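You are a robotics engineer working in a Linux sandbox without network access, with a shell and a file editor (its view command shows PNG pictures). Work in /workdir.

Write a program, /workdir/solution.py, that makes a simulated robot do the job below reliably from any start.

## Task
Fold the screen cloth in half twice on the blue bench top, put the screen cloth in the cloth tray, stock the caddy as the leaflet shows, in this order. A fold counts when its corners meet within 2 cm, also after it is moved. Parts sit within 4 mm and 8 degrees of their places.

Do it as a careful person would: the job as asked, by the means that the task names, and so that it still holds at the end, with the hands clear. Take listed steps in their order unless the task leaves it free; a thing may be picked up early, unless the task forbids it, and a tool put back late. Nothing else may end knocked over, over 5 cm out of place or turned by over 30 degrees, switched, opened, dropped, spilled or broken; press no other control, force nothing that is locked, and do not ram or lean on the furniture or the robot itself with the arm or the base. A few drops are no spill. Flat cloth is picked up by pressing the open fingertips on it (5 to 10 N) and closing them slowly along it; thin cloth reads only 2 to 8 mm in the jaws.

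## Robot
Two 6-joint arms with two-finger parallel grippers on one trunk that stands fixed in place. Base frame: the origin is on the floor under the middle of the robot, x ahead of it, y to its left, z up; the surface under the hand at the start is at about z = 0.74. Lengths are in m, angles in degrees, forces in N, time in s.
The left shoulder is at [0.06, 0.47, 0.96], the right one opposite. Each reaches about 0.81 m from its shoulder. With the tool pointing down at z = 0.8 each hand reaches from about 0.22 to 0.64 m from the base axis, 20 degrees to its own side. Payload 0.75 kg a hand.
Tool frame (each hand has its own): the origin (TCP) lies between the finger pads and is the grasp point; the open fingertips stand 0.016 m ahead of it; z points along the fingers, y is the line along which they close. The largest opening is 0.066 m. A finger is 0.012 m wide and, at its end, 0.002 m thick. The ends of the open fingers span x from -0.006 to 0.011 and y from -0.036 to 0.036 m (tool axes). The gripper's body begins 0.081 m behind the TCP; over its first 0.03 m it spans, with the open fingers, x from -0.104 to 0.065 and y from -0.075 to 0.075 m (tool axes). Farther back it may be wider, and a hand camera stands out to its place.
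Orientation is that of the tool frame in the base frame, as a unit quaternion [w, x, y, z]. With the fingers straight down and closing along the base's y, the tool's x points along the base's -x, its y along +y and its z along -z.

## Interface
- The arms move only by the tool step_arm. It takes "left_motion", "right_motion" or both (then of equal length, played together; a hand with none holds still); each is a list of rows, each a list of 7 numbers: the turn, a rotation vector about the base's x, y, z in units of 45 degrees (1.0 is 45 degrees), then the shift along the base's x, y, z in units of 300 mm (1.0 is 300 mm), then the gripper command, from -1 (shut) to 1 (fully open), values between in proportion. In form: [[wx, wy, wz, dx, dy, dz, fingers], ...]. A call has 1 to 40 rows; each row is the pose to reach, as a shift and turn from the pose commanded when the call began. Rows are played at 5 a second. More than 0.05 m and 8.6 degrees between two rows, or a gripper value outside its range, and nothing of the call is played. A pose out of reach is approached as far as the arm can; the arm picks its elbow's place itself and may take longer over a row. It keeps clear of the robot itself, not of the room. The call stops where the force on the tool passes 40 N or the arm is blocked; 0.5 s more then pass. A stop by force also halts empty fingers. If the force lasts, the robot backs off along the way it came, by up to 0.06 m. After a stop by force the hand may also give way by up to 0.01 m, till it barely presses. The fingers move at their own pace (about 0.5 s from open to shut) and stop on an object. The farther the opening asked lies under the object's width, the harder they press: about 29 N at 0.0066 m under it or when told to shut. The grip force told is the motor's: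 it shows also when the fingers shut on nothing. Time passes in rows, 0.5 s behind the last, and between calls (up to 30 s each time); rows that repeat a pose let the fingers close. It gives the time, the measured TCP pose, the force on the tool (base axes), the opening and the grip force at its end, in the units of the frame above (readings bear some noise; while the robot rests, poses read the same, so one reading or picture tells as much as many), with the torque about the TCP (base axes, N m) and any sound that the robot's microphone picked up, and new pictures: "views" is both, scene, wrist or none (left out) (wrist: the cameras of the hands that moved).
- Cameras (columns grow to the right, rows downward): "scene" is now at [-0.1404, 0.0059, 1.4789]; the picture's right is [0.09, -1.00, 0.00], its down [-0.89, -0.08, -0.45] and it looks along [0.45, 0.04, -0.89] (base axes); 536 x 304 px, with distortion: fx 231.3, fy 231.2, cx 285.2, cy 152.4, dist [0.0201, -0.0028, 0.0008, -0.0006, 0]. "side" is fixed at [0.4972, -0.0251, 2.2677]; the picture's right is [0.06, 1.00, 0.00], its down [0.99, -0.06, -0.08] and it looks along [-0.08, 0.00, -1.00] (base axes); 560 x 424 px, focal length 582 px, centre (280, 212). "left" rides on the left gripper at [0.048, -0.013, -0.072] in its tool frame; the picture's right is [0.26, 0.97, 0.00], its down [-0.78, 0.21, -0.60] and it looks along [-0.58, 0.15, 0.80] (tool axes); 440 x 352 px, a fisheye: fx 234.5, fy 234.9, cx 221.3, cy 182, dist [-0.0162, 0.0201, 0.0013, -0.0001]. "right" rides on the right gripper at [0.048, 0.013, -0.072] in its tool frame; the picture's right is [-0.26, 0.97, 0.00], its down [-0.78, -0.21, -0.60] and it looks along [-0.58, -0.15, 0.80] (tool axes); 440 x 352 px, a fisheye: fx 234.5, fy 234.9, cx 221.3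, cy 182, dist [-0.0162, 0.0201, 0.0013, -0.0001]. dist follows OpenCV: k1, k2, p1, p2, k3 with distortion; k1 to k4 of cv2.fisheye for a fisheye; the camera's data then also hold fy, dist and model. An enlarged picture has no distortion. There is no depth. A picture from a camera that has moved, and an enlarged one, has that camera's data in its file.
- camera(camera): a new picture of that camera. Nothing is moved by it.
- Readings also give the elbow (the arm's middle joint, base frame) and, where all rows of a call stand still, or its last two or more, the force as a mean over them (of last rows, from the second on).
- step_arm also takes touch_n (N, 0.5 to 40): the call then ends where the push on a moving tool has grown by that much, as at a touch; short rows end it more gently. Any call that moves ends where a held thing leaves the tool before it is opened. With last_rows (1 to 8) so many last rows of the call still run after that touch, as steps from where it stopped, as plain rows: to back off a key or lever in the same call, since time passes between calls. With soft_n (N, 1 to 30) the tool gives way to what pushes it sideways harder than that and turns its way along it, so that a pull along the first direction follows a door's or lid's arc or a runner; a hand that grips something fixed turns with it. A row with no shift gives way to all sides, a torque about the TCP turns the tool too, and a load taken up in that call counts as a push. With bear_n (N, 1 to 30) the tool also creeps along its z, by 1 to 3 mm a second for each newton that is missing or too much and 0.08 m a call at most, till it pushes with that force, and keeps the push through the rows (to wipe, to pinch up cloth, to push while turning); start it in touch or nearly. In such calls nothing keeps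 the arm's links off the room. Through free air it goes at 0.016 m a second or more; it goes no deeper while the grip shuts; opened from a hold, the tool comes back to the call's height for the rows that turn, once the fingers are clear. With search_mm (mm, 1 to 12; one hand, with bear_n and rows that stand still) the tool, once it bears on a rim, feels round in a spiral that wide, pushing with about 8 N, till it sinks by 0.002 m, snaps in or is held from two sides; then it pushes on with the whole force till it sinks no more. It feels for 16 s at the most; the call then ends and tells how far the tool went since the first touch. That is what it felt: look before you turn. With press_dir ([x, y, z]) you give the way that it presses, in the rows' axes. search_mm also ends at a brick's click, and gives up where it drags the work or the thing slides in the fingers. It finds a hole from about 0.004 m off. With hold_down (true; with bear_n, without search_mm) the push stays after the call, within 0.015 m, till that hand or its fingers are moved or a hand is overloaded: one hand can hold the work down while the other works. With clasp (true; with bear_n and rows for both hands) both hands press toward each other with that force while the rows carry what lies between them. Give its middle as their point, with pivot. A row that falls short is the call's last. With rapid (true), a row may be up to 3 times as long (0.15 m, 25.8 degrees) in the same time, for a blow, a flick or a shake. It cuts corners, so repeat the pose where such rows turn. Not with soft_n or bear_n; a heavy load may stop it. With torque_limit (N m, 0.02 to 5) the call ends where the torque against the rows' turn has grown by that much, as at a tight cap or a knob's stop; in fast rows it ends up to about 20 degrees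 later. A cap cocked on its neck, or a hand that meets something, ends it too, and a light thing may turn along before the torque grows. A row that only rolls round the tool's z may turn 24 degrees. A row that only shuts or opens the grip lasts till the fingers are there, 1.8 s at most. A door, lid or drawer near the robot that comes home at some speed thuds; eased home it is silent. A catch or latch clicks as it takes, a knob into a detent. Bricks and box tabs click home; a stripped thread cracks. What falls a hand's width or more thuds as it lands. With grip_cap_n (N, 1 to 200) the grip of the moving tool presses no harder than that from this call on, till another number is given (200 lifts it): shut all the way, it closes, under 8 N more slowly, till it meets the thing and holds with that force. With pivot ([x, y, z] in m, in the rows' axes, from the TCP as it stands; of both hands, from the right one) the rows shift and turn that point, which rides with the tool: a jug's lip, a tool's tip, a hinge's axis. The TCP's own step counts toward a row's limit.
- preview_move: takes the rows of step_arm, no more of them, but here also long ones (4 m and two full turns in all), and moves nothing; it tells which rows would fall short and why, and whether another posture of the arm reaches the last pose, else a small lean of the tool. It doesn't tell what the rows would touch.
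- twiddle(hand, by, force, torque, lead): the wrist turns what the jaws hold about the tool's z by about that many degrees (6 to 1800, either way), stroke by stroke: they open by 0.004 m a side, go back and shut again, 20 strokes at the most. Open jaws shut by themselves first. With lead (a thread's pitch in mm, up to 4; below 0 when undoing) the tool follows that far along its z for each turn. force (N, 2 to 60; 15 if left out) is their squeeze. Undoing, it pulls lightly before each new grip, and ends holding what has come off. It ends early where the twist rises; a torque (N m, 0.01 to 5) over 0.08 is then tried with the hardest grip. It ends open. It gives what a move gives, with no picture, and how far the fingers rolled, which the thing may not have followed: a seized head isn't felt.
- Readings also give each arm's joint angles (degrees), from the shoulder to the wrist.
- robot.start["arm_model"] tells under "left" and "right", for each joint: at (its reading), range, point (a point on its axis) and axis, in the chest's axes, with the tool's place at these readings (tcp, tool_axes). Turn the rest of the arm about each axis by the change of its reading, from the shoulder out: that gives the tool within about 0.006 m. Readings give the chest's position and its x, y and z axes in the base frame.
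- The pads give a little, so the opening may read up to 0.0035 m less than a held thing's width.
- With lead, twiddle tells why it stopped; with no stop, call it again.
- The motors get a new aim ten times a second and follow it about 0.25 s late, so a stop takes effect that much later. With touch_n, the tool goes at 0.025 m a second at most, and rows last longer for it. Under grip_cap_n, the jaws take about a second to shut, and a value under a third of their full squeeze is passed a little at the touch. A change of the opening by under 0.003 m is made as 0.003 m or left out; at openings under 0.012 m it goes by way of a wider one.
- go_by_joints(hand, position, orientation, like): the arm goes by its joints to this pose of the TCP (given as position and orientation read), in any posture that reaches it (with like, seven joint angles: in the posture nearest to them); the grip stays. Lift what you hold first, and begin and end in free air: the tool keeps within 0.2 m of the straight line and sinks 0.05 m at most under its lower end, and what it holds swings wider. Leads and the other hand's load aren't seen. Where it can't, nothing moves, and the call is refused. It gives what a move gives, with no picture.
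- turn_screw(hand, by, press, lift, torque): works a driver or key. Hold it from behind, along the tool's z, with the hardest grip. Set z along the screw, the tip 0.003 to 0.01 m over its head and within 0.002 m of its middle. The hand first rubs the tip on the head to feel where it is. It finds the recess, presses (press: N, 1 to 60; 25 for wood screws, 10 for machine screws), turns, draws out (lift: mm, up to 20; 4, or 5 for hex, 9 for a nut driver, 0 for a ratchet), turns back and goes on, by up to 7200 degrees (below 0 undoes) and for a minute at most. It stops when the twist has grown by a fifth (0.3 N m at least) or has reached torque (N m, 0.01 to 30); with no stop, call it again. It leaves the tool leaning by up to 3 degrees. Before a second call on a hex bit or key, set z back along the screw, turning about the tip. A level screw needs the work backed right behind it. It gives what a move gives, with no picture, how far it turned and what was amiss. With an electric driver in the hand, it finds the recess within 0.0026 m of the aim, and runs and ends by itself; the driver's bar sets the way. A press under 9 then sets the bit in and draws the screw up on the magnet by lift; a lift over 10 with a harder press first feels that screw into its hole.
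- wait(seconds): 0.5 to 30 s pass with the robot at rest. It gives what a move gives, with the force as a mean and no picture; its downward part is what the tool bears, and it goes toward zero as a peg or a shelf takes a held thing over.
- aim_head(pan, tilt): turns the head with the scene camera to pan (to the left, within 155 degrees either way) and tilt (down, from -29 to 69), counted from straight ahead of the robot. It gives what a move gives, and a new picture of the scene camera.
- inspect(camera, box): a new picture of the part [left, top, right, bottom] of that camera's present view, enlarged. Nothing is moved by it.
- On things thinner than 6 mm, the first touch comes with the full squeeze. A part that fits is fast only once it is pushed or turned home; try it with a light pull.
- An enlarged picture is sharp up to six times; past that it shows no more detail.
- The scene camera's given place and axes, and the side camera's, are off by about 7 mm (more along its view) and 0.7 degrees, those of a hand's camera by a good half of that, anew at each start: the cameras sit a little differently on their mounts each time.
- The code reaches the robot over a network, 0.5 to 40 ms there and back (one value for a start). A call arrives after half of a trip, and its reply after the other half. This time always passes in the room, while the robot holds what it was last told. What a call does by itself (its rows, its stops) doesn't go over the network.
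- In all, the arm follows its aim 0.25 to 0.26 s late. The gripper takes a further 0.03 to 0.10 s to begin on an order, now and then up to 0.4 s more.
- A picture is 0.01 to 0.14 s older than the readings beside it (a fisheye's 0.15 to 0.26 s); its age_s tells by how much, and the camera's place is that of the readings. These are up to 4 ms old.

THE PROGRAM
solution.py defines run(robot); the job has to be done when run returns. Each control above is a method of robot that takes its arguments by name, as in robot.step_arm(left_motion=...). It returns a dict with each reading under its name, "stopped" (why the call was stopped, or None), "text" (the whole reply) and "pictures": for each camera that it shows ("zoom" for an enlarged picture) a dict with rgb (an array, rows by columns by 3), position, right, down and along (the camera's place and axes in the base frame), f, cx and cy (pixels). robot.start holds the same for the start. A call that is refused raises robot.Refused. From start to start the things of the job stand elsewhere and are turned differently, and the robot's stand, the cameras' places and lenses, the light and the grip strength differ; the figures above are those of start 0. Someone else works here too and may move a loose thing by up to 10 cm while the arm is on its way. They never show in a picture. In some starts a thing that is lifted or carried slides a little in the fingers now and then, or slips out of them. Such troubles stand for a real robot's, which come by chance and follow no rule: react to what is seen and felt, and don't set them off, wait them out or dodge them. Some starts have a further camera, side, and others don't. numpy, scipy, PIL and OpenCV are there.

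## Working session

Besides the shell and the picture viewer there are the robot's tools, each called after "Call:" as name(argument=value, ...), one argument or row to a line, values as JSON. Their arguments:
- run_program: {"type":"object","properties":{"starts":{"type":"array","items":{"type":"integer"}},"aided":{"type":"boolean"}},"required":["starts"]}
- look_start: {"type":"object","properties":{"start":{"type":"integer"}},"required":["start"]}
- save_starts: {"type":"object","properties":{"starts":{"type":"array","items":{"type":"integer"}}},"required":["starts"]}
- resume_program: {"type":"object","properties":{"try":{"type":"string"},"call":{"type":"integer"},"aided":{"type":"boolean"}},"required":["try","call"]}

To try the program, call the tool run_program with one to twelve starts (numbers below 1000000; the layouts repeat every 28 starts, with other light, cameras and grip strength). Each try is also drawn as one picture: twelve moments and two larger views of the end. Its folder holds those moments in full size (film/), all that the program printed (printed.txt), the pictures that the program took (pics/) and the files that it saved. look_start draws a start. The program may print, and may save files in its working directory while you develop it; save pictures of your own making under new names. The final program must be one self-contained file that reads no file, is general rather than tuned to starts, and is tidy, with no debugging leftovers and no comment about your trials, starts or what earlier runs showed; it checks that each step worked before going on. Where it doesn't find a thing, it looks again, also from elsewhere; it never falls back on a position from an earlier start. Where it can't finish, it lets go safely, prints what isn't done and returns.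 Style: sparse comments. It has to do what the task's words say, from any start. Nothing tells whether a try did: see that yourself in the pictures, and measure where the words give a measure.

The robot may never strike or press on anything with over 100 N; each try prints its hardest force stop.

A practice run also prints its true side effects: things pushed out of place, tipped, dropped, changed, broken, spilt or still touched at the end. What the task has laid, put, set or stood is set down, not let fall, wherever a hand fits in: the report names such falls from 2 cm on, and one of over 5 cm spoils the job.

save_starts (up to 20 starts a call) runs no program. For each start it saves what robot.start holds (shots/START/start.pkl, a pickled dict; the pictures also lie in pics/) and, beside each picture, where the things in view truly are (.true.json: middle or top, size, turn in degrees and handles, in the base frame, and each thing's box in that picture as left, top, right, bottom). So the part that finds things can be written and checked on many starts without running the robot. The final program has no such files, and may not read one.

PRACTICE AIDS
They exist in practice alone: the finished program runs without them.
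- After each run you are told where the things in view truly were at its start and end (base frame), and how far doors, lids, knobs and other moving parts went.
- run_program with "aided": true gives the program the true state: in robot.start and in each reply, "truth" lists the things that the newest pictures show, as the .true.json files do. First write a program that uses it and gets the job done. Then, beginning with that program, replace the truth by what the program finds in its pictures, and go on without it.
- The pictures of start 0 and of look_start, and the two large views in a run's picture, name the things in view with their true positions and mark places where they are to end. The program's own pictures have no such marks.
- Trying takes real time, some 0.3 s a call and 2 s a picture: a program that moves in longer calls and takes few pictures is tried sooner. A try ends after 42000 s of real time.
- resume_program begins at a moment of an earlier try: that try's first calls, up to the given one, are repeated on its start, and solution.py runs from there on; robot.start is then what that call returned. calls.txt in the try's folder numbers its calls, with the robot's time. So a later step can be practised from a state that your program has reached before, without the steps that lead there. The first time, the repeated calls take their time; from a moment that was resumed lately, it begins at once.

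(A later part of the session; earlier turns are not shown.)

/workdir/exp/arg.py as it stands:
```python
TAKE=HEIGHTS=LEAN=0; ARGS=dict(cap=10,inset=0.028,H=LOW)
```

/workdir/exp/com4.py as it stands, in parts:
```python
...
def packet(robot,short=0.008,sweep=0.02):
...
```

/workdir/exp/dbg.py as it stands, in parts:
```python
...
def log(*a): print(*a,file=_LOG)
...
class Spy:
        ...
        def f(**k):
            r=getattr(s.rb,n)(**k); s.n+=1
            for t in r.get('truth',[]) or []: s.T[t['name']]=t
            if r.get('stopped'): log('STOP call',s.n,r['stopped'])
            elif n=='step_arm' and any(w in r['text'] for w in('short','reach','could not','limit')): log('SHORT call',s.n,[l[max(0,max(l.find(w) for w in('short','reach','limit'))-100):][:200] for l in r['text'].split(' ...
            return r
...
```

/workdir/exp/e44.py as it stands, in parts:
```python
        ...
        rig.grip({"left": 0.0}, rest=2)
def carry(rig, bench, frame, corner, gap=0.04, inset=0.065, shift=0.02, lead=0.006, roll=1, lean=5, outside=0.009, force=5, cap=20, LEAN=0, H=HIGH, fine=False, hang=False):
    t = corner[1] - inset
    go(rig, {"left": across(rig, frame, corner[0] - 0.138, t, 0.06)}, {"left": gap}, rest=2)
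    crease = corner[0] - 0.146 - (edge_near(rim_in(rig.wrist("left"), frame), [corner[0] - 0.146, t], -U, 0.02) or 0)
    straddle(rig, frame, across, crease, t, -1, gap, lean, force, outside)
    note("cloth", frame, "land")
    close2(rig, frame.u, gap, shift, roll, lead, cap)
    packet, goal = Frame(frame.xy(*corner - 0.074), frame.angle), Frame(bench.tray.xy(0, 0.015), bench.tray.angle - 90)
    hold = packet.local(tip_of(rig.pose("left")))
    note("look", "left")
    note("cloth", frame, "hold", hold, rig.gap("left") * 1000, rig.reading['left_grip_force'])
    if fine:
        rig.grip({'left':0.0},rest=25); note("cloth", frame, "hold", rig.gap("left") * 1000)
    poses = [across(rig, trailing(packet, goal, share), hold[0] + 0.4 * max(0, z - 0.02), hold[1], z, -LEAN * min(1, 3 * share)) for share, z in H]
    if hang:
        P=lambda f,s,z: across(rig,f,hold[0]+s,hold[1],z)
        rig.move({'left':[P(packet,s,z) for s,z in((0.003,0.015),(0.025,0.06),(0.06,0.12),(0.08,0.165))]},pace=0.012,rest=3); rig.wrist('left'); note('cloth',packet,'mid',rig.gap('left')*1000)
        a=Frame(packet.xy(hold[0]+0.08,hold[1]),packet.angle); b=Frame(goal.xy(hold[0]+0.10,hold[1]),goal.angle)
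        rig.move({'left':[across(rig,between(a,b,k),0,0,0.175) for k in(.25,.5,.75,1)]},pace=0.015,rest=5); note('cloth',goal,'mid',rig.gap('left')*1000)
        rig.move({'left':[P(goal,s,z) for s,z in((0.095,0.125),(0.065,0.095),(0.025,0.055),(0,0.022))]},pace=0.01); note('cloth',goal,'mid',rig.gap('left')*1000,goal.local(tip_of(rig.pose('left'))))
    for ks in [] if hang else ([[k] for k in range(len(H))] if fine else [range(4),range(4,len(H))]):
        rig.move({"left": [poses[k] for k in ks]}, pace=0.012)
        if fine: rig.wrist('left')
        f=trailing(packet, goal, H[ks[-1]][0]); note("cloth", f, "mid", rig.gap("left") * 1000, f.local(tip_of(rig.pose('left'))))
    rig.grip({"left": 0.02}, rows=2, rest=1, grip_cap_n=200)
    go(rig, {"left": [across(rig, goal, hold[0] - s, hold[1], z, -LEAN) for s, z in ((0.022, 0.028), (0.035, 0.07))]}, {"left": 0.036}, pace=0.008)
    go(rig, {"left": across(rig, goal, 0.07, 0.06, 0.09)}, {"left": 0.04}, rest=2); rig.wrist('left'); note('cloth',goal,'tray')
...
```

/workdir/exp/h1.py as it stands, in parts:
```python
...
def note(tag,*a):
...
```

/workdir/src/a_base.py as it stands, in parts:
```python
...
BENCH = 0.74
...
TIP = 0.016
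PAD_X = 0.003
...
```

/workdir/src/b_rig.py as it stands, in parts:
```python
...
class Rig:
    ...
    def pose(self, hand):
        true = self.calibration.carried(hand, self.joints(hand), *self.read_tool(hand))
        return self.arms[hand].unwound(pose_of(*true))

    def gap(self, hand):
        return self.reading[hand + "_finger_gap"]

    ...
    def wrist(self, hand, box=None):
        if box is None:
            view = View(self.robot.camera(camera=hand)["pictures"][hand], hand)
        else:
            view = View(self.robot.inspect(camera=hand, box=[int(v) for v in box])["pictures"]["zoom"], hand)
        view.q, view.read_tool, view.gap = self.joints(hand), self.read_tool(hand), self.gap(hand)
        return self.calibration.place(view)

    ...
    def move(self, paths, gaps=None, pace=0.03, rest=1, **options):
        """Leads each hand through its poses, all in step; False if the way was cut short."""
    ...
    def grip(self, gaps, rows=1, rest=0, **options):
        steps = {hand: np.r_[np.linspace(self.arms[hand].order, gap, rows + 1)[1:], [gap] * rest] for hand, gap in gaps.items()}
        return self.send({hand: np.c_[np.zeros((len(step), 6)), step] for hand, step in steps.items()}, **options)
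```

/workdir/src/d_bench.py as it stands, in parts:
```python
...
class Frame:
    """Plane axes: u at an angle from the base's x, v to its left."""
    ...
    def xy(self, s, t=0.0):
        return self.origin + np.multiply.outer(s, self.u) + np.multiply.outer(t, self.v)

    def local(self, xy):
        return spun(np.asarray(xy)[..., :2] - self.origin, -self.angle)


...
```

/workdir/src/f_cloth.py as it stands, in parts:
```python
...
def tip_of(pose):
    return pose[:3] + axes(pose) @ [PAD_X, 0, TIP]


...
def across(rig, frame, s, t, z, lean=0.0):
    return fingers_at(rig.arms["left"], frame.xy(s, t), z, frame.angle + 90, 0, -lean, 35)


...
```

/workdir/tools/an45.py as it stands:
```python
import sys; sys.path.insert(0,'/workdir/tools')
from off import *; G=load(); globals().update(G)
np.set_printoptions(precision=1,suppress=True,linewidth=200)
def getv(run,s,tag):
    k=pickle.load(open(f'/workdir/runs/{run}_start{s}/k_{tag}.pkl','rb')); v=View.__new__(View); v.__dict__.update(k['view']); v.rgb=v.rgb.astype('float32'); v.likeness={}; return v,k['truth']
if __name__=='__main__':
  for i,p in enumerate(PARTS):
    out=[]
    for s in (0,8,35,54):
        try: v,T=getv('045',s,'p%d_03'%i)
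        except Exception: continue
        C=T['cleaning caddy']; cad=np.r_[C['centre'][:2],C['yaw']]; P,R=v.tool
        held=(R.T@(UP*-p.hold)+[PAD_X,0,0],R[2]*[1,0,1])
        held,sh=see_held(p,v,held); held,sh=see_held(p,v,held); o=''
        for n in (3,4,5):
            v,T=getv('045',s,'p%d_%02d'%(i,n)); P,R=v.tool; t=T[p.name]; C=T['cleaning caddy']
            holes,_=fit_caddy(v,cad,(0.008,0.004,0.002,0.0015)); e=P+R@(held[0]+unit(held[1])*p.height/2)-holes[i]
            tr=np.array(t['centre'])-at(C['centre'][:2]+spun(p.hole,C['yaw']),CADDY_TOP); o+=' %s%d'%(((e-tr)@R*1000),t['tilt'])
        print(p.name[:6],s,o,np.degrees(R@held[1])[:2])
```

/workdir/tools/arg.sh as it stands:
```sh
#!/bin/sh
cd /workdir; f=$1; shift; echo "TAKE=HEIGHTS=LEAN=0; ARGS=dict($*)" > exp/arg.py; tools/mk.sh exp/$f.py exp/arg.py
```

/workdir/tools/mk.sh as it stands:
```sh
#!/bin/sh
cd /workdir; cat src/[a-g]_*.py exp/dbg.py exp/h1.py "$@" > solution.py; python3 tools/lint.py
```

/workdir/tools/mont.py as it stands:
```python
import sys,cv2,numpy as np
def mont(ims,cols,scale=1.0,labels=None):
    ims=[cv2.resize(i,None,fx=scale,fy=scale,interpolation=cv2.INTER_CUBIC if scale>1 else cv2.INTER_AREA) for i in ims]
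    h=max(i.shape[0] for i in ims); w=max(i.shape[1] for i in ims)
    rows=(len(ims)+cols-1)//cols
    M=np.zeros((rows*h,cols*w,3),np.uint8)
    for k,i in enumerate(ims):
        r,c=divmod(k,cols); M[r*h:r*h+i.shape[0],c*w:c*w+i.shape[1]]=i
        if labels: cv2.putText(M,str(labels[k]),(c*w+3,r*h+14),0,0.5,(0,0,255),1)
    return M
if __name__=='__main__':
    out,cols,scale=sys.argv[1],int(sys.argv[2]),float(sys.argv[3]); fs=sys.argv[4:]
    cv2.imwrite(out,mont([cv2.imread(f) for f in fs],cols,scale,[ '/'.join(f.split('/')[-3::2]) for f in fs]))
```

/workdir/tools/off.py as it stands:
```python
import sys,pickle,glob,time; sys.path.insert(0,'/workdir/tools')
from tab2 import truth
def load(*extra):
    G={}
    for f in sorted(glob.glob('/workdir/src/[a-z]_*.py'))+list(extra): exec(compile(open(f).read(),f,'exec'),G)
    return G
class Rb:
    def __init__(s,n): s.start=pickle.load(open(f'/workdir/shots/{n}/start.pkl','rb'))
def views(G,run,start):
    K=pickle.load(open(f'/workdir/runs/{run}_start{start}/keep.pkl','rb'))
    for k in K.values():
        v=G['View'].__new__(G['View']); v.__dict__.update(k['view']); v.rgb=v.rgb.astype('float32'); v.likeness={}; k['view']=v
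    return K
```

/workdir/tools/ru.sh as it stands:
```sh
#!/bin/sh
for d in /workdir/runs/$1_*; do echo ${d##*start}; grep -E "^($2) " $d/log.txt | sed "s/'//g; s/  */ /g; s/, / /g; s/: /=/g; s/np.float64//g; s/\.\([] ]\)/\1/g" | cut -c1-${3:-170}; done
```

Call:
resume_program(
  try="051_start75",
  call=87,
  aided=true,
)

```text
start 75: the program ran to its end; ended at 191 s after 23 calls; force stops 0; side effects: none; picture: runs/056_start75/film.png
truly, at the start (base frame, m): screen cloth middle [0.407, 0.12, 0.741], its own corners [[0.243, 0.253, 0.741], [0.273, -0.043, 0.741], [0.57, -0.008, 0.742], [0.539, 0.279, 0.741]], 100% lying open; blue bench top top [0.585, 0.075, 0.74], turned -90.0 degrees; cloth tray inside top [0.435, 0.41, 0.744], turned -90.0 degrees; cleaning caddy middle [0.554, -0.308, 0.754], turned -65.0 degrees; solvent bottle middle [0.398, -0.307, 0.793], turned 50.0 degrees; screen spray middle [0.264, -0.337, 0.794], turned -171.0 degrees; finger cot tube middle [0.329, -0.388, 0.775], turned 166.0 degrees; air blower middle [0.293, -0.264, 0.794], turned 148.0 degrees; swab tube middle [0.291, -0.1, 0.783], turned -156.0 degrees; lens brush middle [0.447, -0.135, 0.78], turned -152.0 degrees; inspection torch middle [0.368, -0.442, 0.782], turned 43.0 degrees; sticker tub middle [0.385, -0.114, 0.769], turned -142.0 degrees; cloth tray middle [0.435, 0.41, 0.752], turned -90.0 degrees; leaflet middle [0.774, -0.225, 0.873], turned -90.0 degrees
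truly, at the end (base frame, m): screen cloth middle [0.431, 0.356, 0.761], its own corners [[0.372, 0.231, 0.769], [0.418, 0.22, 0.745], [0.473, 0.369, 0.747], [0.434, 0.423, 0.745]], 27% lying open; blue bench top top [0.585, 0.075, 0.74], turned -90.0 degrees; cloth tray inside top [0.435, 0.41, 0.744], turned -90.0 degrees; cleaning caddy middle [0.554, -0.308, 0.754], turned -65.0 degrees; solvent bottle middle [0.398, -0.307, 0.793], turned 50.0 degrees; screen spray middle [0.264, -0.337, 0.794], turned -171.0 degrees; finger cot tube middle [0.329, -0.388, 0.775], turned 166.0 degrees; air blower middle [0.293, -0.264, 0.794], turned 148.0 degrees; swab tube middle [0.291, -0.1, 0.783], turned -156.0 degrees; lens brush middle [0.447, -0.135, 0.78], turned -152.0 degrees; inspection torch middle [0.368, -0.442, 0.782], turned 43.0 degrees; sticker tub middle [0.385, -0.114, 0.769], turned -142.0 degrees; cloth tray middle [0.435, 0.41, 0.752], turned -90.0 degrees; pack of surface wipes middle [0.855, 0.275, 0.766], turned -93.0 degrees; box of nitrile gloves middle [0.845, 0.545, 0.773], turned -88.0 degrees; red lead middle [0.392, -0.865, 0.742]
```

```bash
cd /workdir && tools/arg.sh e44 "cap=10,gap=0.03,outside=0.007,shift=0.015,H=LOW"
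```

```text
(no output)
```

Call:
resume_program(
  try="051_start75",
  call=87,
  aided=true,
)

```text
start 75: the program ran to its end; ended at 190 s after 26 calls; force stops 0; side effects: none; picture: runs/057_start75/film.png
truly, at the start (base frame, m): screen cloth middle [0.407, 0.12, 0.741], its own corners [[0.243, 0.253, 0.741], [0.273, -0.043, 0.741], [0.57, -0.008, 0.742], [0.539, 0.279, 0.741]], 100% lying open; blue bench top top [0.585, 0.075, 0.74], turned -90.0 degrees; cloth tray inside top [0.435, 0.41, 0.744], turned -90.0 degrees; cleaning caddy middle [0.554, -0.308, 0.754], turned -65.0 degrees; solvent bottle middle [0.398, -0.307, 0.793], turned 50.0 degrees; screen spray middle [0.264, -0.337, 0.794], turned -171.0 degrees; finger cot tube middle [0.329, -0.388, 0.775], turned 166.0 degrees; air blower middle [0.293, -0.264, 0.794], turned 148.0 degrees; swab tube middle [0.291, -0.1, 0.783], turned -156.0 degrees; lens brush middle [0.447, -0.135, 0.78], turned -152.0 degrees; inspection torch middle [0.368, -0.442, 0.782], turned 43.0 degrees; sticker tub middle [0.385, -0.114, 0.769], turned -142.0 degrees; cloth tray middle [0.435, 0.41, 0.752], turned -90.0 degrees; leaflet middle [0.774, -0.225, 0.873], turned -90.0 degrees
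truly, at the end (base frame, m): screen cloth middle [0.418, 0.403, 0.748], its own corners [[0.491, 0.324, 0.747], [0.483, 0.34, 0.752], [0.484, 0.346, 0.758], [0.488, 0.325, 0.746]], 27% lying open; blue bench top top [0.585, 0.075, 0.74], turned -90.0 degrees; cloth tray inside top [0.435, 0.41, 0.744], turned -90.0 degrees; cleaning caddy middle [0.554, -0.308, 0.754], turned -65.0 degrees; solvent bottle middle [0.398, -0.307, 0.793], turned 50.0 degrees; screen spray middle [0.264, -0.337, 0.794], turned -171.0 degrees; finger cot tube middle [0.329, -0.388, 0.775], turned 166.0 degrees; air blower middle [0.293, -0.264, 0.794], turned 148.0 degrees; swab tube middle [0.291, -0.1, 0.783], turned -156.0 degrees; lens brush middle [0.447, -0.135, 0.78], turned -152.0 degrees; inspection torch middle [0.368, -0.442, 0.782], turned 43.0 degrees; sticker tub middle [0.385, -0.114, 0.769], turned -142.0 degrees; cloth tray middle [0.435, 0.41, 0.752], turned -90.0 degrees; pack of surface wipes middle [0.855, 0.275, 0.766], turned -93.0 degrees; red lead middle [0.392, -0.865, 0.742]; box of nitrile gloves middle [0.845, 0.545, 0.773], turned -88.0 degrees
```

```bash
cd /workdir && tools/arg.sh e44 "cap=10,inset=0.028,H=LOW"
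```

```text
(no output)
```

Call:
resume_program(
  try="051_start75",
  call=87,
  aided=true,
)

```text
start 75: the program ran to its end; ended at 184 s after 20 calls; force stops 0; side effects: none; picture: runs/058_start75/film.png
truly, at the start (base frame, m): screen cloth middle [0.407, 0.12, 0.741], its own corners [[0.243, 0.253, 0.741], [0.273, -0.043, 0.741], [0.57, -0.008, 0.742], [0.539, 0.279, 0.741]], 100% lying open; blue bench top top [0.585, 0.075, 0.74], turned -90.0 degrees; cloth tray inside top [0.435, 0.41, 0.744], turned -90.0 degrees; cleaning caddy middle [0.554, -0.308, 0.754], turned -65.0 degrees; solvent bottle middle [0.398, -0.307, 0.793], turned 50.0 degrees; screen spray middle [0.264, -0.337, 0.794], turned -171.0 degrees; finger cot tube middle [0.329, -0.388, 0.775], turned 166.0 degrees; air blower middle [0.293, -0.264, 0.794], turned 148.0 degrees; swab tube middle [0.291, -0.1, 0.783], turned -156.0 degrees; lens brush middle [0.447, -0.135, 0.78], turned -152.0 degrees; inspection torch middle [0.368, -0.442, 0.782], turned 43.0 degrees; sticker tub middle [0.385, -0.114, 0.769], turned -142.0 degrees; cloth tray middle [0.435, 0.41, 0.752], turned -90.0 degrees; leaflet middle [0.774, -0.225, 0.873], turned -90.0 degrees
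truly, at the end (base frame, m): screen cloth middle [0.445, 0.401, 0.748], its own corners [[0.536, 0.358, 0.746], [0.534, 0.357, 0.752], [0.533, 0.367, 0.757], [0.53, 0.359, 0.745]], 26% lying open; blue bench top top [0.585, 0.075, 0.74], turned -90.0 degrees; cloth tray inside top [0.435, 0.41, 0.744], turned -90.0 degrees; cleaning caddy middle [0.554, -0.308, 0.754], turned -65.0 degrees; solvent bottle middle [0.398, -0.307, 0.793], turned 50.0 degrees; screen spray middle [0.264, -0.337, 0.794], turned -171.0 degrees; finger cot tube middle [0.329, -0.388, 0.775], turned 166.0 degrees; air blower middle [0.293, -0.264, 0.794], turned 148.0 degrees; swab tube middle [0.291, -0.1, 0.783], turned -156.0 degrees; lens brush middle [0.447, -0.135, 0.78], turned -152.0 degrees; inspection torch middle [0.368, -0.442, 0.782], turned 43.0 degrees; sticker tub middle [0.385, -0.114, 0.769], turned -142.0 degrees; cloth tray middle [0.435, 0.41, 0.752], turned -90.0 degrees; pack of surface wipes middle [0.855, 0.275, 0.766], turned -93.0 degrees; box of nitrile gloves middle [0.845, 0.545, 0.773], turned -88.0 degrees; red lead middle [0.392, -0.865, 0.742]
```

```bash
cd /workdir; for r in 056 057 058; do tools/ru.sh $r 'C (tap|hold|mid|down|tray)|N (pressed|stroked)|STOP|SHORT|SAVE'; done; cd runs; python3 ../tools/mont.py /tmp/m.png 4 0.8 $(for r in 056 057 058; do ls ${r}_start75/s_*l.png | sed -n '3p'; ls ${r}_start75/s_*z.png | tail -3; done)
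```

```text
75
C hold #10 (1 4 1) (6 -1 7) (-2 -1 13) max 14 top 24 c3 (74 72 0) [-37.6 4.9] 12.2 9.3
C mid #13 (39 8 -37) (45 5 -33) (42 -10 7) max 56 top 178 c3 (-0 62 37) 11.1
C mid #15 (181 -97 -15) (215 -1 -38) (43 12 16) max 218 top 188 c3 (23 27 38) 10.5
C mid #17 (191 -63 24) (203 -18 1) (53 38 2) max 204 top 53 c3 (-1 -2 4) 10.5 [-36.9 4.7]
C tray #22 (191 -64 24) (203 -18 0) (54 38 2) max 204 top 52 c3 (0 -1 4) 
75
C hold #16 (3 3 2) (7 -8 7) (-1 -9 13) max 17 top 32 c3 (75 71 0) [-37.2 5.7] 3.4 11.2
C mid #18 (4 2 2) (-3 -10 7) (-7 -8 11) max 18 top 79 c3 (78 68 0) 2.7 [-28 4.8]
C mid #20 (1 3 1) (-15 -5 6) (-21 -3 12) max 25 top 59 c3 (99 52 5) 2.6 [-36.2 6.6]
C tray #25 (1 3 1) (-15 -5 6) (-21 -4 12) max 26 top 26 c3 (99 52 5) 
75
C hold #10 (1 5 1) (7 -1 7) (2 -3 13) max 14 top 20 c3 (74 72 0) [-39.6 41 ] 6.6 6.7
C mid #12 (2 5 2) (6 1 7) (-9 5 12) max 16 top 58 c3 (67 83 0) 4.4 [-30.7 40 ]
C mid #14 (1 6 1) (2 4 7) (-8 4 12) max 15 top 37 c3 (64 95 4) 4.3 [-38.9 41.6]
C tray #19 (1 6 1) (2 4 7) (-8 3 12) max 15 top 24 c3 (65 95 4) 
```

View /tmp/m.png

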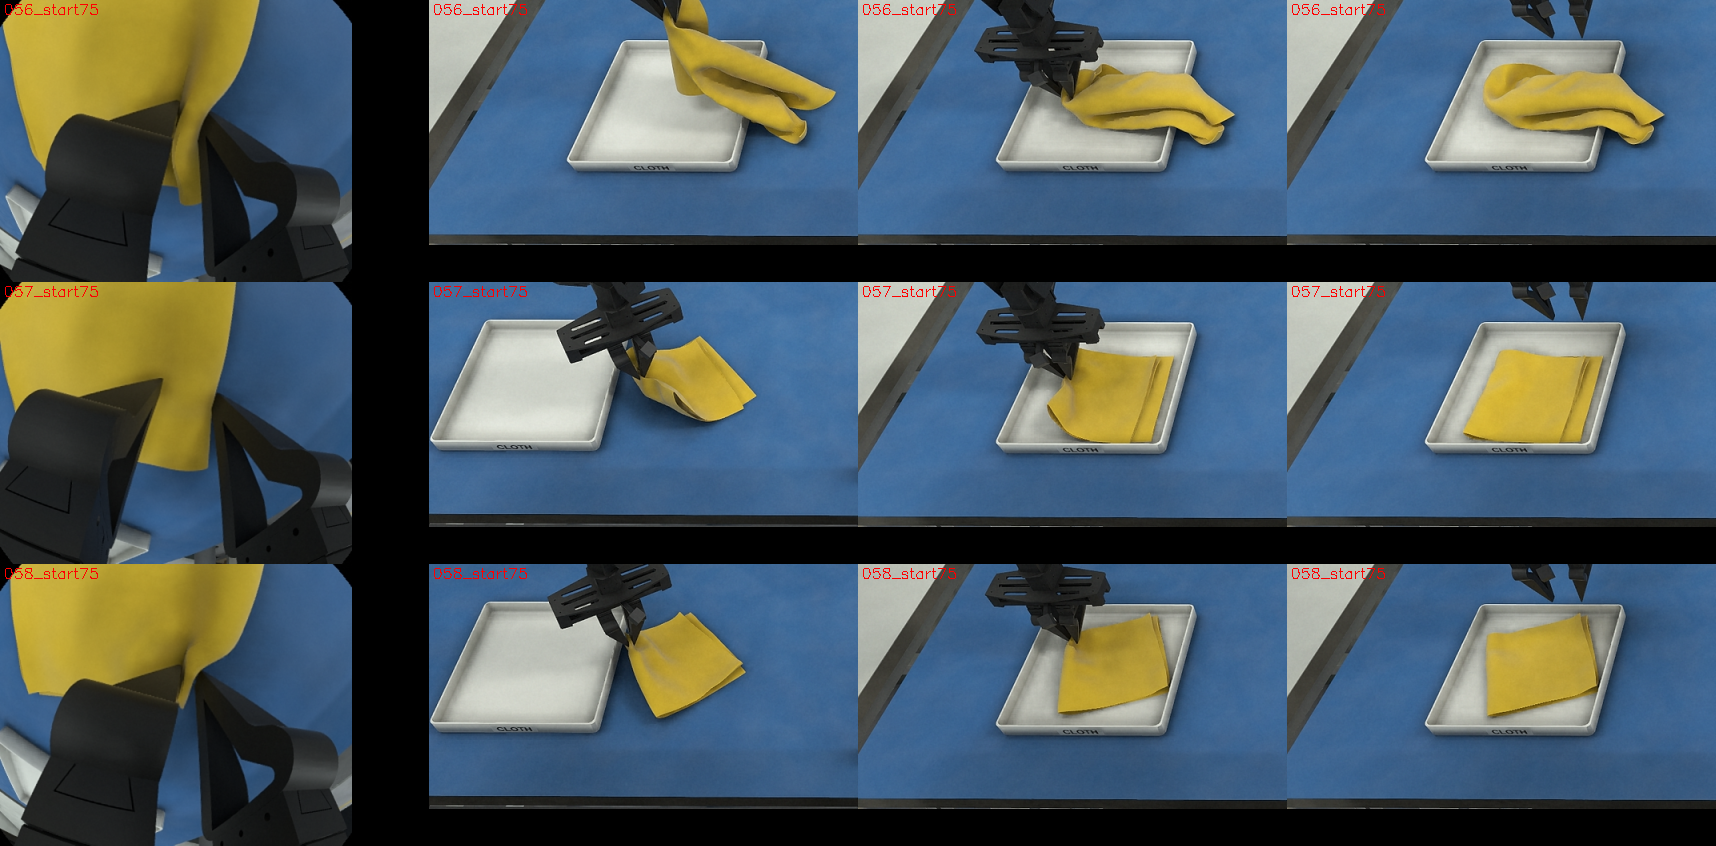

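```bash
cd /workdir
python3 - <<'E'
s=open('exp/e44.py').read()
s=s.replace('''    rig.grip({"left": 0.02}, rows=2''','''    for s,z in back:
        rig.move({'left':across(rig,goal,hold[0]+s,hold[1],z,-LEAN)},pace=0.004); rig.wrist('left'); p=tip_of(rig.pose('left'))
        note('cloth',goal,'down',rig.gap('left')*1000,goal.local(p),(p[2]-BENCH)*1000)
    if back: hold[0]+=back[-1][0]
    rig.grip({"left": 0.02}, rows=2''').replace("hang=False)","hang=False, back=())")
s=s.replace("bench.tray.xy(0, 0.015)","bench.tray.xy(0, 0.022)")
open('exp/e44.py','w').write(s)
E
tools/arg.sh e44 "cap=10,H=LOW,back=[(0,0.011),(0.008,0.01),(0.016,0.01)]"
```

```text
(no output)
```

Call:
resume_program(
  try="051_start75",
  call=87,
  aided=true,
)

```text
start 75: the program ran to its end; ended at 189 s after 29 calls; force stops 0; side effects: none; picture: runs/059_start75/film.png
truly, at the start (base frame, m): screen cloth middle [0.407, 0.12, 0.741], its own corners [[0.243, 0.253, 0.741], [0.273, -0.043, 0.741], [0.57, -0.008, 0.742], [0.539, 0.279, 0.741]], 100% lying open; blue bench top top [0.585, 0.075, 0.74], turned -90.0 degrees; cloth tray inside top [0.435, 0.41, 0.744], turned -90.0 degrees; cleaning caddy middle [0.554, -0.308, 0.754], turned -65.0 degrees; solvent bottle middle [0.398, -0.307, 0.793], turned 50.0 degrees; screen spray middle [0.264, -0.337, 0.794], turned -171.0 degrees; finger cot tube middle [0.329, -0.388, 0.775], turned 166.0 degrees; air blower middle [0.293, -0.264, 0.794], turned 148.0 degrees; swab tube middle [0.291, -0.1, 0.783], turned -156.0 degrees; lens brush middle [0.447, -0.135, 0.78], turned -152.0 degrees; inspection torch middle [0.368, -0.442, 0.782], turned 43.0 degrees; sticker tub middle [0.385, -0.114, 0.769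], turned -142.0 degrees; cloth tray middle [0.435, 0.41, 0.752], turned -90.0 degrees; leaflet middle [0.774, -0.225, 0.873], turned -90.0 degrees
truly, at the end (base frame, m): screen cloth middle [0.429, 0.392, 0.748], its own corners [[0.507, 0.327, 0.747], [0.502, 0.324, 0.752], [0.503, 0.34, 0.758], [0.504, 0.33, 0.745]], 26% lying open; blue bench top top [0.585, 0.075, 0.74], turned -90.0 degrees; cloth tray inside top [0.435, 0.41, 0.744], turned -90.0 degrees; cleaning caddy middle [0.554, -0.308, 0.754], turned -65.0 degrees; solvent bottle middle [0.398, -0.307, 0.793], turned 50.0 degrees; screen spray middle [0.264, -0.337, 0.794], turned -171.0 degrees; finger cot tube middle [0.329, -0.388, 0.775], turned 166.0 degrees; air blower middle [0.293, -0.264, 0.794], turned 148.0 degrees; swab tube middle [0.291, -0.1, 0.783], turned -156.0 degrees; lens brush middle [0.447, -0.135, 0.78], turned -152.0 degrees; inspection torch middle [0.368, -0.442, 0.782], turned 43.0 degrees; sticker tub middle [0.385, -0.114, 0.769], turned -142.0 degrees; cloth tray middle [0.435, 0.41, 0.752], turned -90.0 degrees; pack of surface wipes middle [0.855, 0.275, 0.766], turned -93.0 degrees; box of nitrile gloves middle [0.845, 0.545, 0.773], turned -88.0 degrees; red lead middle [0.392, -0.865, 0.742]
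```

Call:
resume_program(
  try="051_start77",
  call=107,
  aided=true,
)

```text
start 77: the program ran to its end; ended at 227 s after 30 calls; force stops 0; side effects: none; picture: runs/060_start77/film.png
truly, at the start (base frame, m): screen cloth middle [0.412, 0.213, 0.741], its own corners [[0.248, 0.346, 0.741], [0.278, 0.05, 0.741], [0.575, 0.085, 0.742], [0.544, 0.372, 0.741]], 100% lying open; blue bench top top [0.535, 0.175, 0.74], turned -90.0 degrees; cloth tray inside top [0.385, 0.51, 0.744], turned -90.0 degrees; cleaning caddy middle [0.525, -0.125, 0.754], turned -81.0 degrees; solvent bottle middle [0.397, -0.008, 0.793], turned 28.0 degrees; screen spray middle [0.332, -0.146, 0.794], turned 57.0 degrees; finger cot tube middle [0.352, -0.213, 0.775], turned 65.0 degrees; air blower middle [0.218, -0.168, 0.794], turned -100.0 degrees; swab tube middle [0.283, -0.286, 0.783], turned 72.0 degrees; lens brush middle [0.307, -0.069, 0.78], turned -36.0 degrees; inspection torch middle [0.294, -0.206, 0.782], turned -155.0 degrees; sticker tub middle [0.247, -0.035, 0.769], turned 18.0 degrees; cloth tray middle [0.385, 0.51, 0.752], turned -90.0 degrees; leaflet middle [0.728, -0.11, 0.873], turned -92.0 degrees
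truly, at the end (base frame, m): screen cloth middle [0.378, 0.495, 0.749], its own corners [[0.452, 0.427, 0.746], [0.451, 0.428, 0.756], [0.451, 0.446, 0.759], [0.446, 0.429, 0.745]], 26% lying open; blue bench top top [0.535, 0.175, 0.74], turned -90.0 degrees; cloth tray inside top [0.385, 0.51, 0.744], turned -90.0 degrees; cleaning caddy middle [0.525, -0.125, 0.754], turned -81.0 degrees; solvent bottle middle [0.395, -0.293, 0.793], turned 2.0 degrees; screen spray middle [0.332, -0.146, 0.794], turned 57.0 degrees; finger cot tube middle [0.352, -0.213, 0.775], turned 65.0 degrees; air blower middle [0.218, -0.168, 0.794], turned -100.0 degrees; swab tube middle [0.283, -0.286, 0.783], turned 72.0 degrees; lens brush middle [0.307, -0.069, 0.78], turned -36.0 degrees; inspection torch middle [0.294, -0.206, 0.782], turned -155.0 degrees; sticker tub middle [0.247, -0.035, 0.769], turned 18.0 degrees; cloth tray middle [0.385, 0.51, 0.752], turned -90.0 degrees; red lead middle [0.342, -0.765, 0.742]; red power plug middle [0.49, -0.73, 0.745], turned -90.0 degrees; pack of surface wipes middle [0.805, 0.375, 0.766], turned -93.0 degrees
```

```bash
cd /workdir; for r in 059 060; do tools/ru.sh $r 'C (land|hold|mid|down|tray)|N (pressed|stroked)|STOP|SHORT|SAVE'; done
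```

```text
75
C land #7 (1 5 1) (6 -1 7) (1 -2 13) max 14 top 18 c3 (74 72 0) 
C hold #10 (1 4 1) (7 -1 7) (-2 -1 13) max 14 top 24 c3 (74 72 0) [-37.5 5.2] 12.4 8.6
C mid #12 (3 4 2) (8 -2 7) (-8 -1 13) max 17 top 59 c3 (80 70 0) 11.2 [-28.5 4.1]
C mid #14 (4 3 2) (7 -2 7) (-11 -1 13) max 19 top 37 c3 (86 71 4) 10.9 [-37.3 5.1]
C down #17 (3 3 2) (6 -2 7) (-12 -1 13) max 19 top 29 c3 (87 71 4) 10.9 [-37.2 5.1] 12.2
C down #20 (4 2 2) (7 -3 7) (-11 -2 13) max 19 top 28 c3 (91 71 4) 10.9 [-29.9 4.9] 10.4
C down #23 (4 2 2) (7 -3 7) (-11 -1 13) max 19 top 28 c3 (100 70 4) 10.9 [-21.3 4.7] 10.5
C tray #28 (3 3 2) (6 -2 7) (-10 -1 13) max 17 top 24 c3 (101 68 4) 
77
C land #8 (-1 11 0) (-2 9 11) (-10 6 14) max 18 top 34 c3 (67 84 0) 
C hold #11 (1 9 0) (1 7 11) (-11 6 14) max 19 top 31 c3 (67 84 0) [-39.6 6.1] 12.7 8.2
C mid #13 (3 8 1) (2 6 11) (-13 7 14) max 21 top 58 c3 (84 55 0) 10.8 [-30.6 6 ]
C mid #15 (2 7 1) (1 6 11) (-17 5 14) max 23 top 39 c3 (85 63 4) 10.7 [-40.1 7.1]
C down #18 (2 7 1) (1 6 11) (-17 5 14) max 23 top 35 c3 (85 63 4) 10.7 [-39.2 5 ] 10.8
C down #21 (2 7 1) (2 6 11) (-17 6 14) max 23 top 36 c3 (91 61 4) 10.6 [-31.6 5.7] 9.8
C down #24 (3 7 1) (2 5 11) (-16 5 14) max 23 top 35 c3 (100 60 4) 10.7 [-22.9 5.3] 9.8
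C tray #29 (2 6 1) (1 5 11) (-17 5 14) max 23 top 36 c3 (101 60 4) 
```

```bash
cd /workdir && sed -i 's/-LEAN \* min(1, 3 \* share)/-LEAN * min(1, 0.3 + 10 * share)/' exp/e44.py && tools/arg.sh e44 "cap=10,H=LOW,LEAN=-35"
```

```text
(no output)
```

Call:
resume_program(
  try="051_start75",
  call=87,
  aided=true,
)

```text
start 75: the program ran to its end; ended at 185 s after 20 calls; force stops 0; side effects: none; picture: runs/061_start75/film.png
truly, at the start (base frame, m): screen cloth middle [0.407, 0.12, 0.741], its own corners [[0.243, 0.253, 0.741], [0.273, -0.043, 0.741], [0.57, -0.008, 0.742], [0.539, 0.279, 0.741]], 100% lying open; blue bench top top [0.585, 0.075, 0.74], turned -90.0 degrees; cloth tray inside top [0.435, 0.41, 0.744], turned -90.0 degrees; cleaning caddy middle [0.554, -0.308, 0.754], turned -65.0 degrees; solvent bottle middle [0.398, -0.307, 0.793], turned 50.0 degrees; screen spray middle [0.264, -0.337, 0.794], turned -171.0 degrees; finger cot tube middle [0.329, -0.388, 0.775], turned 166.0 degrees; air blower middle [0.293, -0.264, 0.794], turned 148.0 degrees; swab tube middle [0.291, -0.1, 0.783], turned -156.0 degrees; lens brush middle [0.447, -0.135, 0.78], turned -152.0 degrees; inspection torch middle [0.368, -0.442, 0.782], turned 43.0 degrees; sticker tub middle [0.385, -0.114, 0.769], turned -142.0 degrees; cloth tray middle [0.435, 0.41, 0.752], turned -90.0 degrees; leaflet middle [0.774, -0.225, 0.873], turned -90.0 degrees
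truly, at the end (base frame, m): screen cloth middle [0.428, 0.413, 0.748], its own corners [[0.508, 0.351, 0.747], [0.503, 0.348, 0.752], [0.505, 0.36, 0.758], [0.504, 0.353, 0.745]], 26% lying open; blue bench top top [0.585, 0.075, 0.74], turned -90.0 degrees; cloth tray inside top [0.435, 0.41, 0.744], turned -90.0 degrees; cleaning caddy middle [0.554, -0.308, 0.754], turned -65.0 degrees; solvent bottle middle [0.398, -0.307, 0.793], turned 50.0 degrees; screen spray middle [0.264, -0.337, 0.794], turned -171.0 degrees; finger cot tube middle [0.329, -0.388, 0.775], turned 166.0 degrees; air blower middle [0.293, -0.264, 0.794], turned 148.0 degrees; swab tube middle [0.291, -0.1, 0.783], turned -156.0 degrees; lens brush middle [0.447, -0.135, 0.78], turned -152.0 degrees; inspection torch middle [0.368, -0.442, 0.782], turned 43.0 degrees; sticker tub middle [0.385, -0.114, 0.769], turned -142.0 degrees; cloth tray middle [0.435, 0.41, 0.752], turned -90.0 degrees; pack of surface wipes middle [0.855, 0.275, 0.766], turned -93.0 degrees; box of nitrile gloves middle [0.845, 0.545, 0.773], turned -88.0 degrees; red lead middle [0.392, -0.865, 0.742]
```

Call:
resume_program(
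  try="051_start77",
  call=107,
  aided=true,
)

```text
start 77: the program ran to its end; ended at 223 s after 21 calls; force stops 0; side effects: none; picture: runs/062_start77/film.png
truly, at the start (base frame, m): screen cloth middle [0.412, 0.213, 0.741], its own corners [[0.248, 0.346, 0.741], [0.278, 0.05, 0.741], [0.575, 0.085, 0.742], [0.544, 0.372, 0.741]], 100% lying open; blue bench top top [0.535, 0.175, 0.74], turned -90.0 degrees; cloth tray inside top [0.385, 0.51, 0.744], turned -90.0 degrees; cleaning caddy middle [0.525, -0.125, 0.754], turned -81.0 degrees; solvent bottle middle [0.397, -0.008, 0.793], turned 28.0 degrees; screen spray middle [0.332, -0.146, 0.794], turned 57.0 degrees; finger cot tube middle [0.352, -0.213, 0.775], turned 65.0 degrees; air blower middle [0.218, -0.168, 0.794], turned -100.0 degrees; swab tube middle [0.283, -0.286, 0.783], turned 72.0 degrees; lens brush middle [0.307, -0.069, 0.78], turned -36.0 degrees; inspection torch middle [0.294, -0.206, 0.782], turned -155.0 degrees; sticker tub middle [0.247, -0.035, 0.769], turned 18.0 degrees; cloth tray middle [0.385, 0.51, 0.752], turned -90.0 degrees; leaflet middle [0.728, -0.11, 0.873], turned -92.0 degrees
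truly, at the end (base frame, m): screen cloth middle [0.379, 0.518, 0.749], its own corners [[0.459, 0.458, 0.745], [0.459, 0.459, 0.756], [0.458, 0.473, 0.759], [0.451, 0.458, 0.745]], 26% lying open; blue bench top top [0.535, 0.175, 0.74], turned -90.0 degrees; cloth tray inside top [0.385, 0.51, 0.744], turned -90.0 degrees; cleaning caddy middle [0.525, -0.125, 0.754], turned -81.0 degrees; solvent bottle middle [0.395, -0.293, 0.793], turned 2.0 degrees; screen spray middle [0.332, -0.146, 0.794], turned 57.0 degrees; finger cot tube middle [0.352, -0.213, 0.775], turned 65.0 degrees; air blower middle [0.218, -0.168, 0.794], turned -100.0 degrees; swab tube middle [0.283, -0.286, 0.783], turned 72.0 degrees; lens brush middle [0.307, -0.069, 0.78], turned -36.0 degrees; inspection torch middle [0.294, -0.206, 0.782], turned -155.0 degrees; sticker tub middle [0.247, -0.035, 0.769], turned 18.0 degrees; cloth tray middle [0.385, 0.51, 0.752], turned -90.0 degrees; red lead middle [0.342, -0.765, 0.742]; red power plug middle [0.49, -0.73, 0.745], turned -90.0 degrees; pack of surface wipes middle [0.805, 0.375, 0.766], turned -93.0 degrees
```

```bash
cd /workdir; for r in 061 062; do tools/ru.sh $r 'C (hold|mid|down|tray)|N (pressed|stroked)|STOP|SHORT|SAVE'; done
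```

```text
75
C hold #10 (1 5 1) (6 -1 7) (-2 -1 13) max 14 top 24 c3 (74 72 0) [-38.1 4.6] 12.2 9.3
C mid #12 (2 4 2) (8 -1 7) (-1 -2 14) max 14 top 58 c3 (73 70 0) 11.1 [-27.5 3.6]
C mid #14 (2 4 2) (5 -1 7) (-7 0 13) max 15 top 35 c3 (78 69 4) 11.1 [-38.1 5.2]
C tray #19 (2 4 2) (5 -1 7) (-7 1 13) max 15 top 22 c3 (78 69 4) 
77
C hold #11 (1 9 0) (0 7 11) (-10 6 14) max 18 top 32 c3 (67 84 0) [-40 6.4] 12.6 8.0
C mid #13 (2 9 1) (2 7 11) (-10 7 14) max 18 top 60 c3 (77 58 0) 9.5 [-29.9 6.2]
C mid #15 (1 9 0) (-1 8 11) (-15 7 14) max 22 top 38 c3 (76 65 4) 9.4 [-39.8 5.7]
C tray #20 (0 8 0) (-1 8 11) (-15 7 14) max 22 top 36 c3 (72 66 4) 
```

```bash
cd /workdir
for r in 050 051; do tools/ru.sh $r 'C (f1|take|far|f2|tap)|N (plan|land)' | awk '/^[0-9]+$/{n=0;print;next} {n++; if(n<=8)print}' | grep -v 'N land.* -[45]\.[0-9]$'; done
```

```text
70
N plan #34 [426 113.5] 9.2 19.4 [air blower]
N plan #53 [426 113.5] 9.2 19.4 []
C f1 #75 (6 6 2) (6 5 2) c3,c2 (148 59) (-151 62) [-149.6 68.3] [155.1 66 ] [nan 6.1]
N land #83 [-5 4.8] -4.7 3.6 2.9
C take #86 (-2 9 0) (-3 1 7) c3,c2 (95 69) (-160 61) 4.8 60.3
C far #89 (-2 11 0) (-2 1 6) c3,c2 (95 69) (-1 62) [106.9 66 ] [98.3 76.3]
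C f2 #96 (-3 10 1) (-0 11 14) (-9 7 20) max 23 top 21 c3 (94 73 0) 
C tap #105 (-2 11 1) (3 13 9) (-3 11 15) max 19 top 21 c3 (94 72 0) 
71
N plan #34 [422 110.3] 5.8 19.3 []
C f1 #57 (3 5 2) (4 6 2) c3,c2 (146 61) (-152 62) [-151.5 67.4] [150.5 65.4] [nan 8]
N land #65 [-4.2 3.6] None 2.5 2.9
C take #68 (1 5 2) (-7 -0 8) c3,c2 (101 64) (-153 63) 4.8 51.7
C far #71 (1 6 2) (-8 1 8) c3,c2 (101 64) (0 64) [110.8 65.4] [104.3 68 ]
C f2 #78 (1 6 2) (6 9 13) (-2 4 19) max 20 top 20 c3 (101 64 0) 
C tap #84 (1 6 2) (8 9 10) (3 5 15) max 16 top 20 c3 (101 64 0) 
72
N plan #34 [411 91.4] -1.6 19.0 []
C f1 #57 (3 5 2) (3 5 2) c3,c2 (148 64) (-150 62) [-149.2 69.2] [153.9 70.1] [nan 3.5]
N land #65 [-4.3 3.1] None 5.3 3.2
C take #68 (2 5 1) (-7 -0 8) c3,c2 (126 62) (-129 64) 4.6 32.4
C far #71 (2 5 1) (-7 -0 8) c3,c2 (126 62) (31 66) [133.5 70.1] [131.4 66.8]
C f2 #78 (2 5 1) (4 5 14) (-5 2 19) max 20 top 20 c3 (126 63 0) 
C tap #84 (2 5 1) (7 5 10) (2 3 14) max 14 top 20 c3 (126 63 0) 
N land #91 [0.2 5.9] 2.2 3.7 -3.9
73
N plan #34 [418 105.7] 4.2 19.3 []
C f1 #59 (5 7 1) (4 8 2) c3,c2 (148 60) (-150 63) [-148.4 71.5] [154 68.7] [nan 4.7]
N land #67 [-3.9 3.3] -4.4 4.6 3.2
C take #70 (1 7 1) (-8 2 6) c3,c2 (103 76) (-141 64) 4.1 45.7
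C far #73 (1 7 1) (-8 2 6) c3,c2 (102 76) (18 65) [120.3 68.7] [106.5 80.5]
C f2 #80 (1 7 2) (2 10 15) (-8 4 18) max 20 top 20 c3 (102 76 0) 
C tap #85 (1 7 2) (6 11 10) (-2 5 13) max 16 top 17 c3 (102 76 0) 
74
N plan #34 [430 119.6] 12.2 19.2 [inspection torch]
N plan #50 [430 119.6] 12.2 19.2 []
C f1 #74 (2 7 1) (1 2 2) c3,c2 (142 66) (-156 64) [-154.6 67 ] [147.8 73.3] [nan 1]
N land #82 [-4.1 2.1] None 5.1 2.9
C take #85 (-0 7 0) (-3 -1 8) c3,c2 (72 89) (-177 66) 4.3 68.7
C far #88 (-1 7 1) (-5 -2 9) c3,c2 (72 89) (-26 71) [91.1 73.3] [76.6 94.2]
C f2 #95 (-1 7 1) (-5 5 17) (-13 5 18) max 23 top 19 c3 (72 89 0) 
C tap #102 (-0 7 0) (0 5 12) (-11 5 16) max 20 top 17 c3 (72 89 0) 
75
N plan #34 [437 122.3] 15.0 19.1 []
C f1 #58 (6 3 2) (4 4 2) c3,c2 (146 62) (-151 63) [-150.5 68.1] [154 66.4] [nan 6.8]
N land #66 [-5.1 4 ] -5.3 4.1 2.8
C take #69 (2 4 1) (-1 -2 18) c3,c2 (77 63) (-181 64) 5.8 80.0
C far #72 (2 5 1) (-1 -2 19) c3,c2 (77 63) (-24 63) [86 66.4] [82.2 65.5]
C f2 #79 (1 5 1) (4 -2 12) (-6 -6 22) max 25 top 23 c3 (74 72 0) 
C tap #85 (1 5 1) (6 -1 7) (1 -2 13) max 14 top 19 c3 (74 72 0) 
76
N plan #34 [430 117] 10.6 19.4 []
C f1 #54 (3 6 1) (1 2 2) c3,c2 (147 60) (-150 67) [-149.2 69.8] [152.1 67 ] [nan 7.2]
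N land #62 [-4.1 3.1] None 4.1 3.0
C take #65 (0 6 1) (-7 -2 8) c3,c2 (88 65) (-170 68) 5.3 66.3
C far #68 (0 6 1) (-7 -2 8) c3,c2 (88 65) (-12 67) [97.9 67 ] [91.5 70.4]
C f2 #75 (0 7 1) (2 7 13) (-5 3 20) max 21 top 21 c3 (88 65 0) 
C tap #82 (0 7 2) (4 7 9) (1 4 16) max 16 top 20 c3 (88 65 0) 
77
N plan #34 [434 125.6] 16.6 9.8 [solvent bottle]
N plan #50 [434 125.6] 16.6 9.8 []
C f1 #75 (5 8 0) (4 3 2) c3,c2 (142 61) (-156 62) [-154.1 66.9] [148.1 70.7] [nan 1.9]
N land #84 [-5.3 3.7] -6.3 1.9 2.8
C take #87 (-2 12 0) (-1 0 8) c3,c2 (68 83) (-182 63) 5.0 79.6
C far #90 (-2 12 0) (-1 1 8) c3,c2 (68 83) (-34 65) [80.5 70.7] [72 92.3]
C f2 #97 (-1 11 0) (-6 8 16) (-15 5 18) max 24 top 33 c3 (67 84 0) 
C tap #105 (-1 11 0) (-2 9 11) (-10 6 14) max 18 top 33 c3 (67 84 0) 
```

```bash
cd /workdir && cat > tools/an53.py <<'E'
from an45 import *
import re
for run,s in [('050',s) for s in (70,71,72,73)]+[('051',s) for s in (74,75,76,77)]:
    L=open(f'/workdir/runs/{run}_start{s}/log.txt').read()
    m=re.findall(r'N plan #\d+ \[\s*([\d.]+)\s+([\d.]+)\s*\] (\S+)',L)[-1]; f=Frame([float(m[0])/1000,float(m[1])/1000],float(m[2]))
    nl=int(re.findall(r'N land #(\d+)',L.split('C take')[0])[-1]); nt=int(re.search(r'C take #(\d+)',L)[1]); nf=int(re.search(r'C far #(\d+)',L)[1])
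    back=float(re.search(r'C take .* (\S+)\n',L)[1]); out=[]
    for n in(nl,nt,nf):
        v,T=getv(run,s,'%03dl'%n); p,R=v.tool; out.append(np.r_[f.local(p+R@[PAD_X,0,TIP]),(p+R@[PAD_X,0,TIP])[2]-BENCH]*1000)
    c3=re.search(r'C take .*c3,c2 \((\S+) (\S+)\)',L).groups(); c30=re.search(r'C f1 .*c3,c2 \((\S+) (\S+)\)',L).groups()
    print(s,out[0],out[1]+[back-20,0,0],'shift %.0f'%(out[1][0]+back-20-out[0][0]),'rot',int(c3[1])-int(c30[1]),'drawn',int(c30[0])-int(c3[0]),back)
E
cd tools; python3 an53.py
```

```text
70 [-132.1   42.2    3.6] [-117.1   41.4   61.7] shift 15 rot 10 drawn 53 60.3
71 [-133.7   40.8    2.5] [-119.    41.5   63.1] shift 15 rot 3 drawn 45 51.7
72 [-131.    41.8    5.3] [-114.5   43.8   61.9] shift 17 rot -2 drawn 22 32.4
73 [-130.7   44.2    4.6] [-115.    45.6   61. ] shift 16 rot 16 drawn 45 45.7
74 [-136.8   40.5    5.1] [-122.6   43.7   61.4] shift 14 rot 23 drawn 70 68.7
75 [-134.    41.1    4.1] [-118.1   43.1   60.6] shift 16 rot 1 drawn 69 80.0
76 [-131.4   42.3    4.1] [-118.9   45.1   61.8] shift 13 rot 5 drawn 59 66.3
77 [-136.4   42.1    1.9] [-118.1   42.9   60.5] shift 18 rot 22 drawn 74 79.6
```

```bash
cd /workdir && cat >> exp/e44.py <<'E'
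MID=[(0.01,0.012),(0.06,0.025),(0.18,0.036),(0.32,0.044),(0.46,0.048),(0.6,0.055),(0.74,0.06),(0.88,0.05),(1,0.022)]
E
tools/arg.sh e44 "cap=10,H=MID,LEAN=-42"
```

```text
(no output)
```

Call:
resume_program(
  try="051_start74",
  call=104,
  aided=true,
)

```text
start 74: the program ran to its end; ended at 217 s after 20 calls; force stops 0; side effects: none; picture: runs/063_start74/film.png
truly, at the start (base frame, m): screen cloth middle [0.49, 0.107, 0.741], its own corners [[0.336, 0.251, 0.741], [0.345, -0.047, 0.741], [0.644, -0.032, 0.742], [0.632, 0.256, 0.741]], 100% lying open; blue bench top top [0.585, 0.075, 0.74], turned -90.0 degrees; cloth tray inside top [0.435, 0.41, 0.744], turned -90.0 degrees; cleaning caddy middle [0.569, -0.259, 0.754], turned -99.0 degrees; solvent bottle middle [0.334, -0.463, 0.793], turned -127.0 degrees; screen spray middle [0.4, -0.434, 0.794], turned -120.0 degrees; finger cot tube middle [0.354, -0.286, 0.775], turned -148.0 degrees; air blower middle [0.296, -0.357, 0.794], turned 49.0 degrees; swab tube middle [0.342, -0.114, 0.783], turned -29.0 degrees; lens brush middle [0.455, -0.205, 0.78], turned 36.0 degrees; inspection torch middle [0.454, -0.121, 0.782], turned -91.0 degrees; sticker tub middle [0.39, -0.174, 0.769], turned -39.0 degrees; cloth tray middle [0.435, 0.41, 0.752], turned -90.0 degrees
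truly, at the end (base frame, m): screen cloth middle [0.435, 0.424, 0.748], its own corners [[0.512, 0.36, 0.746], [0.513, 0.361, 0.757], [0.529, 0.398, 0.758], [0.506, 0.361, 0.745]], 29% lying open; blue bench top top [0.585, 0.075, 0.74], turned -90.0 degrees; cloth tray inside top [0.435, 0.41, 0.744], turned -90.0 degrees; cleaning caddy middle [0.569, -0.259, 0.754], turned -99.0 degrees; solvent bottle middle [0.334, -0.463, 0.793], turned -127.0 degrees; screen spray middle [0.4, -0.434, 0.794], turned -120.0 degrees; finger cot tube middle [0.354, -0.286, 0.775], turned -148.0 degrees; air blower middle [0.296, -0.357, 0.794], turned 49.0 degrees; swab tube middle [0.342, -0.114, 0.783], turned -29.0 degrees; lens brush middle [0.455, -0.205, 0.78], turned 36.0 degrees; inspection torch middle [0.305, -0.198, 0.782], turned -84.0 degrees; sticker tub middle [0.39, -0.174, 0.769], turned -39.0 degrees; cloth tray middle [0.435, 0.41, 0.752], turned -90.0 degrees; pack of surface wipes middle [0.855, 0.275, 0.766], turned -93.0 degrees; box of nitrile gloves middle [0.845, 0.545, 0.773], turned -88.0 degrees; red lead middle [0.392, -0.865, 0.742]
```

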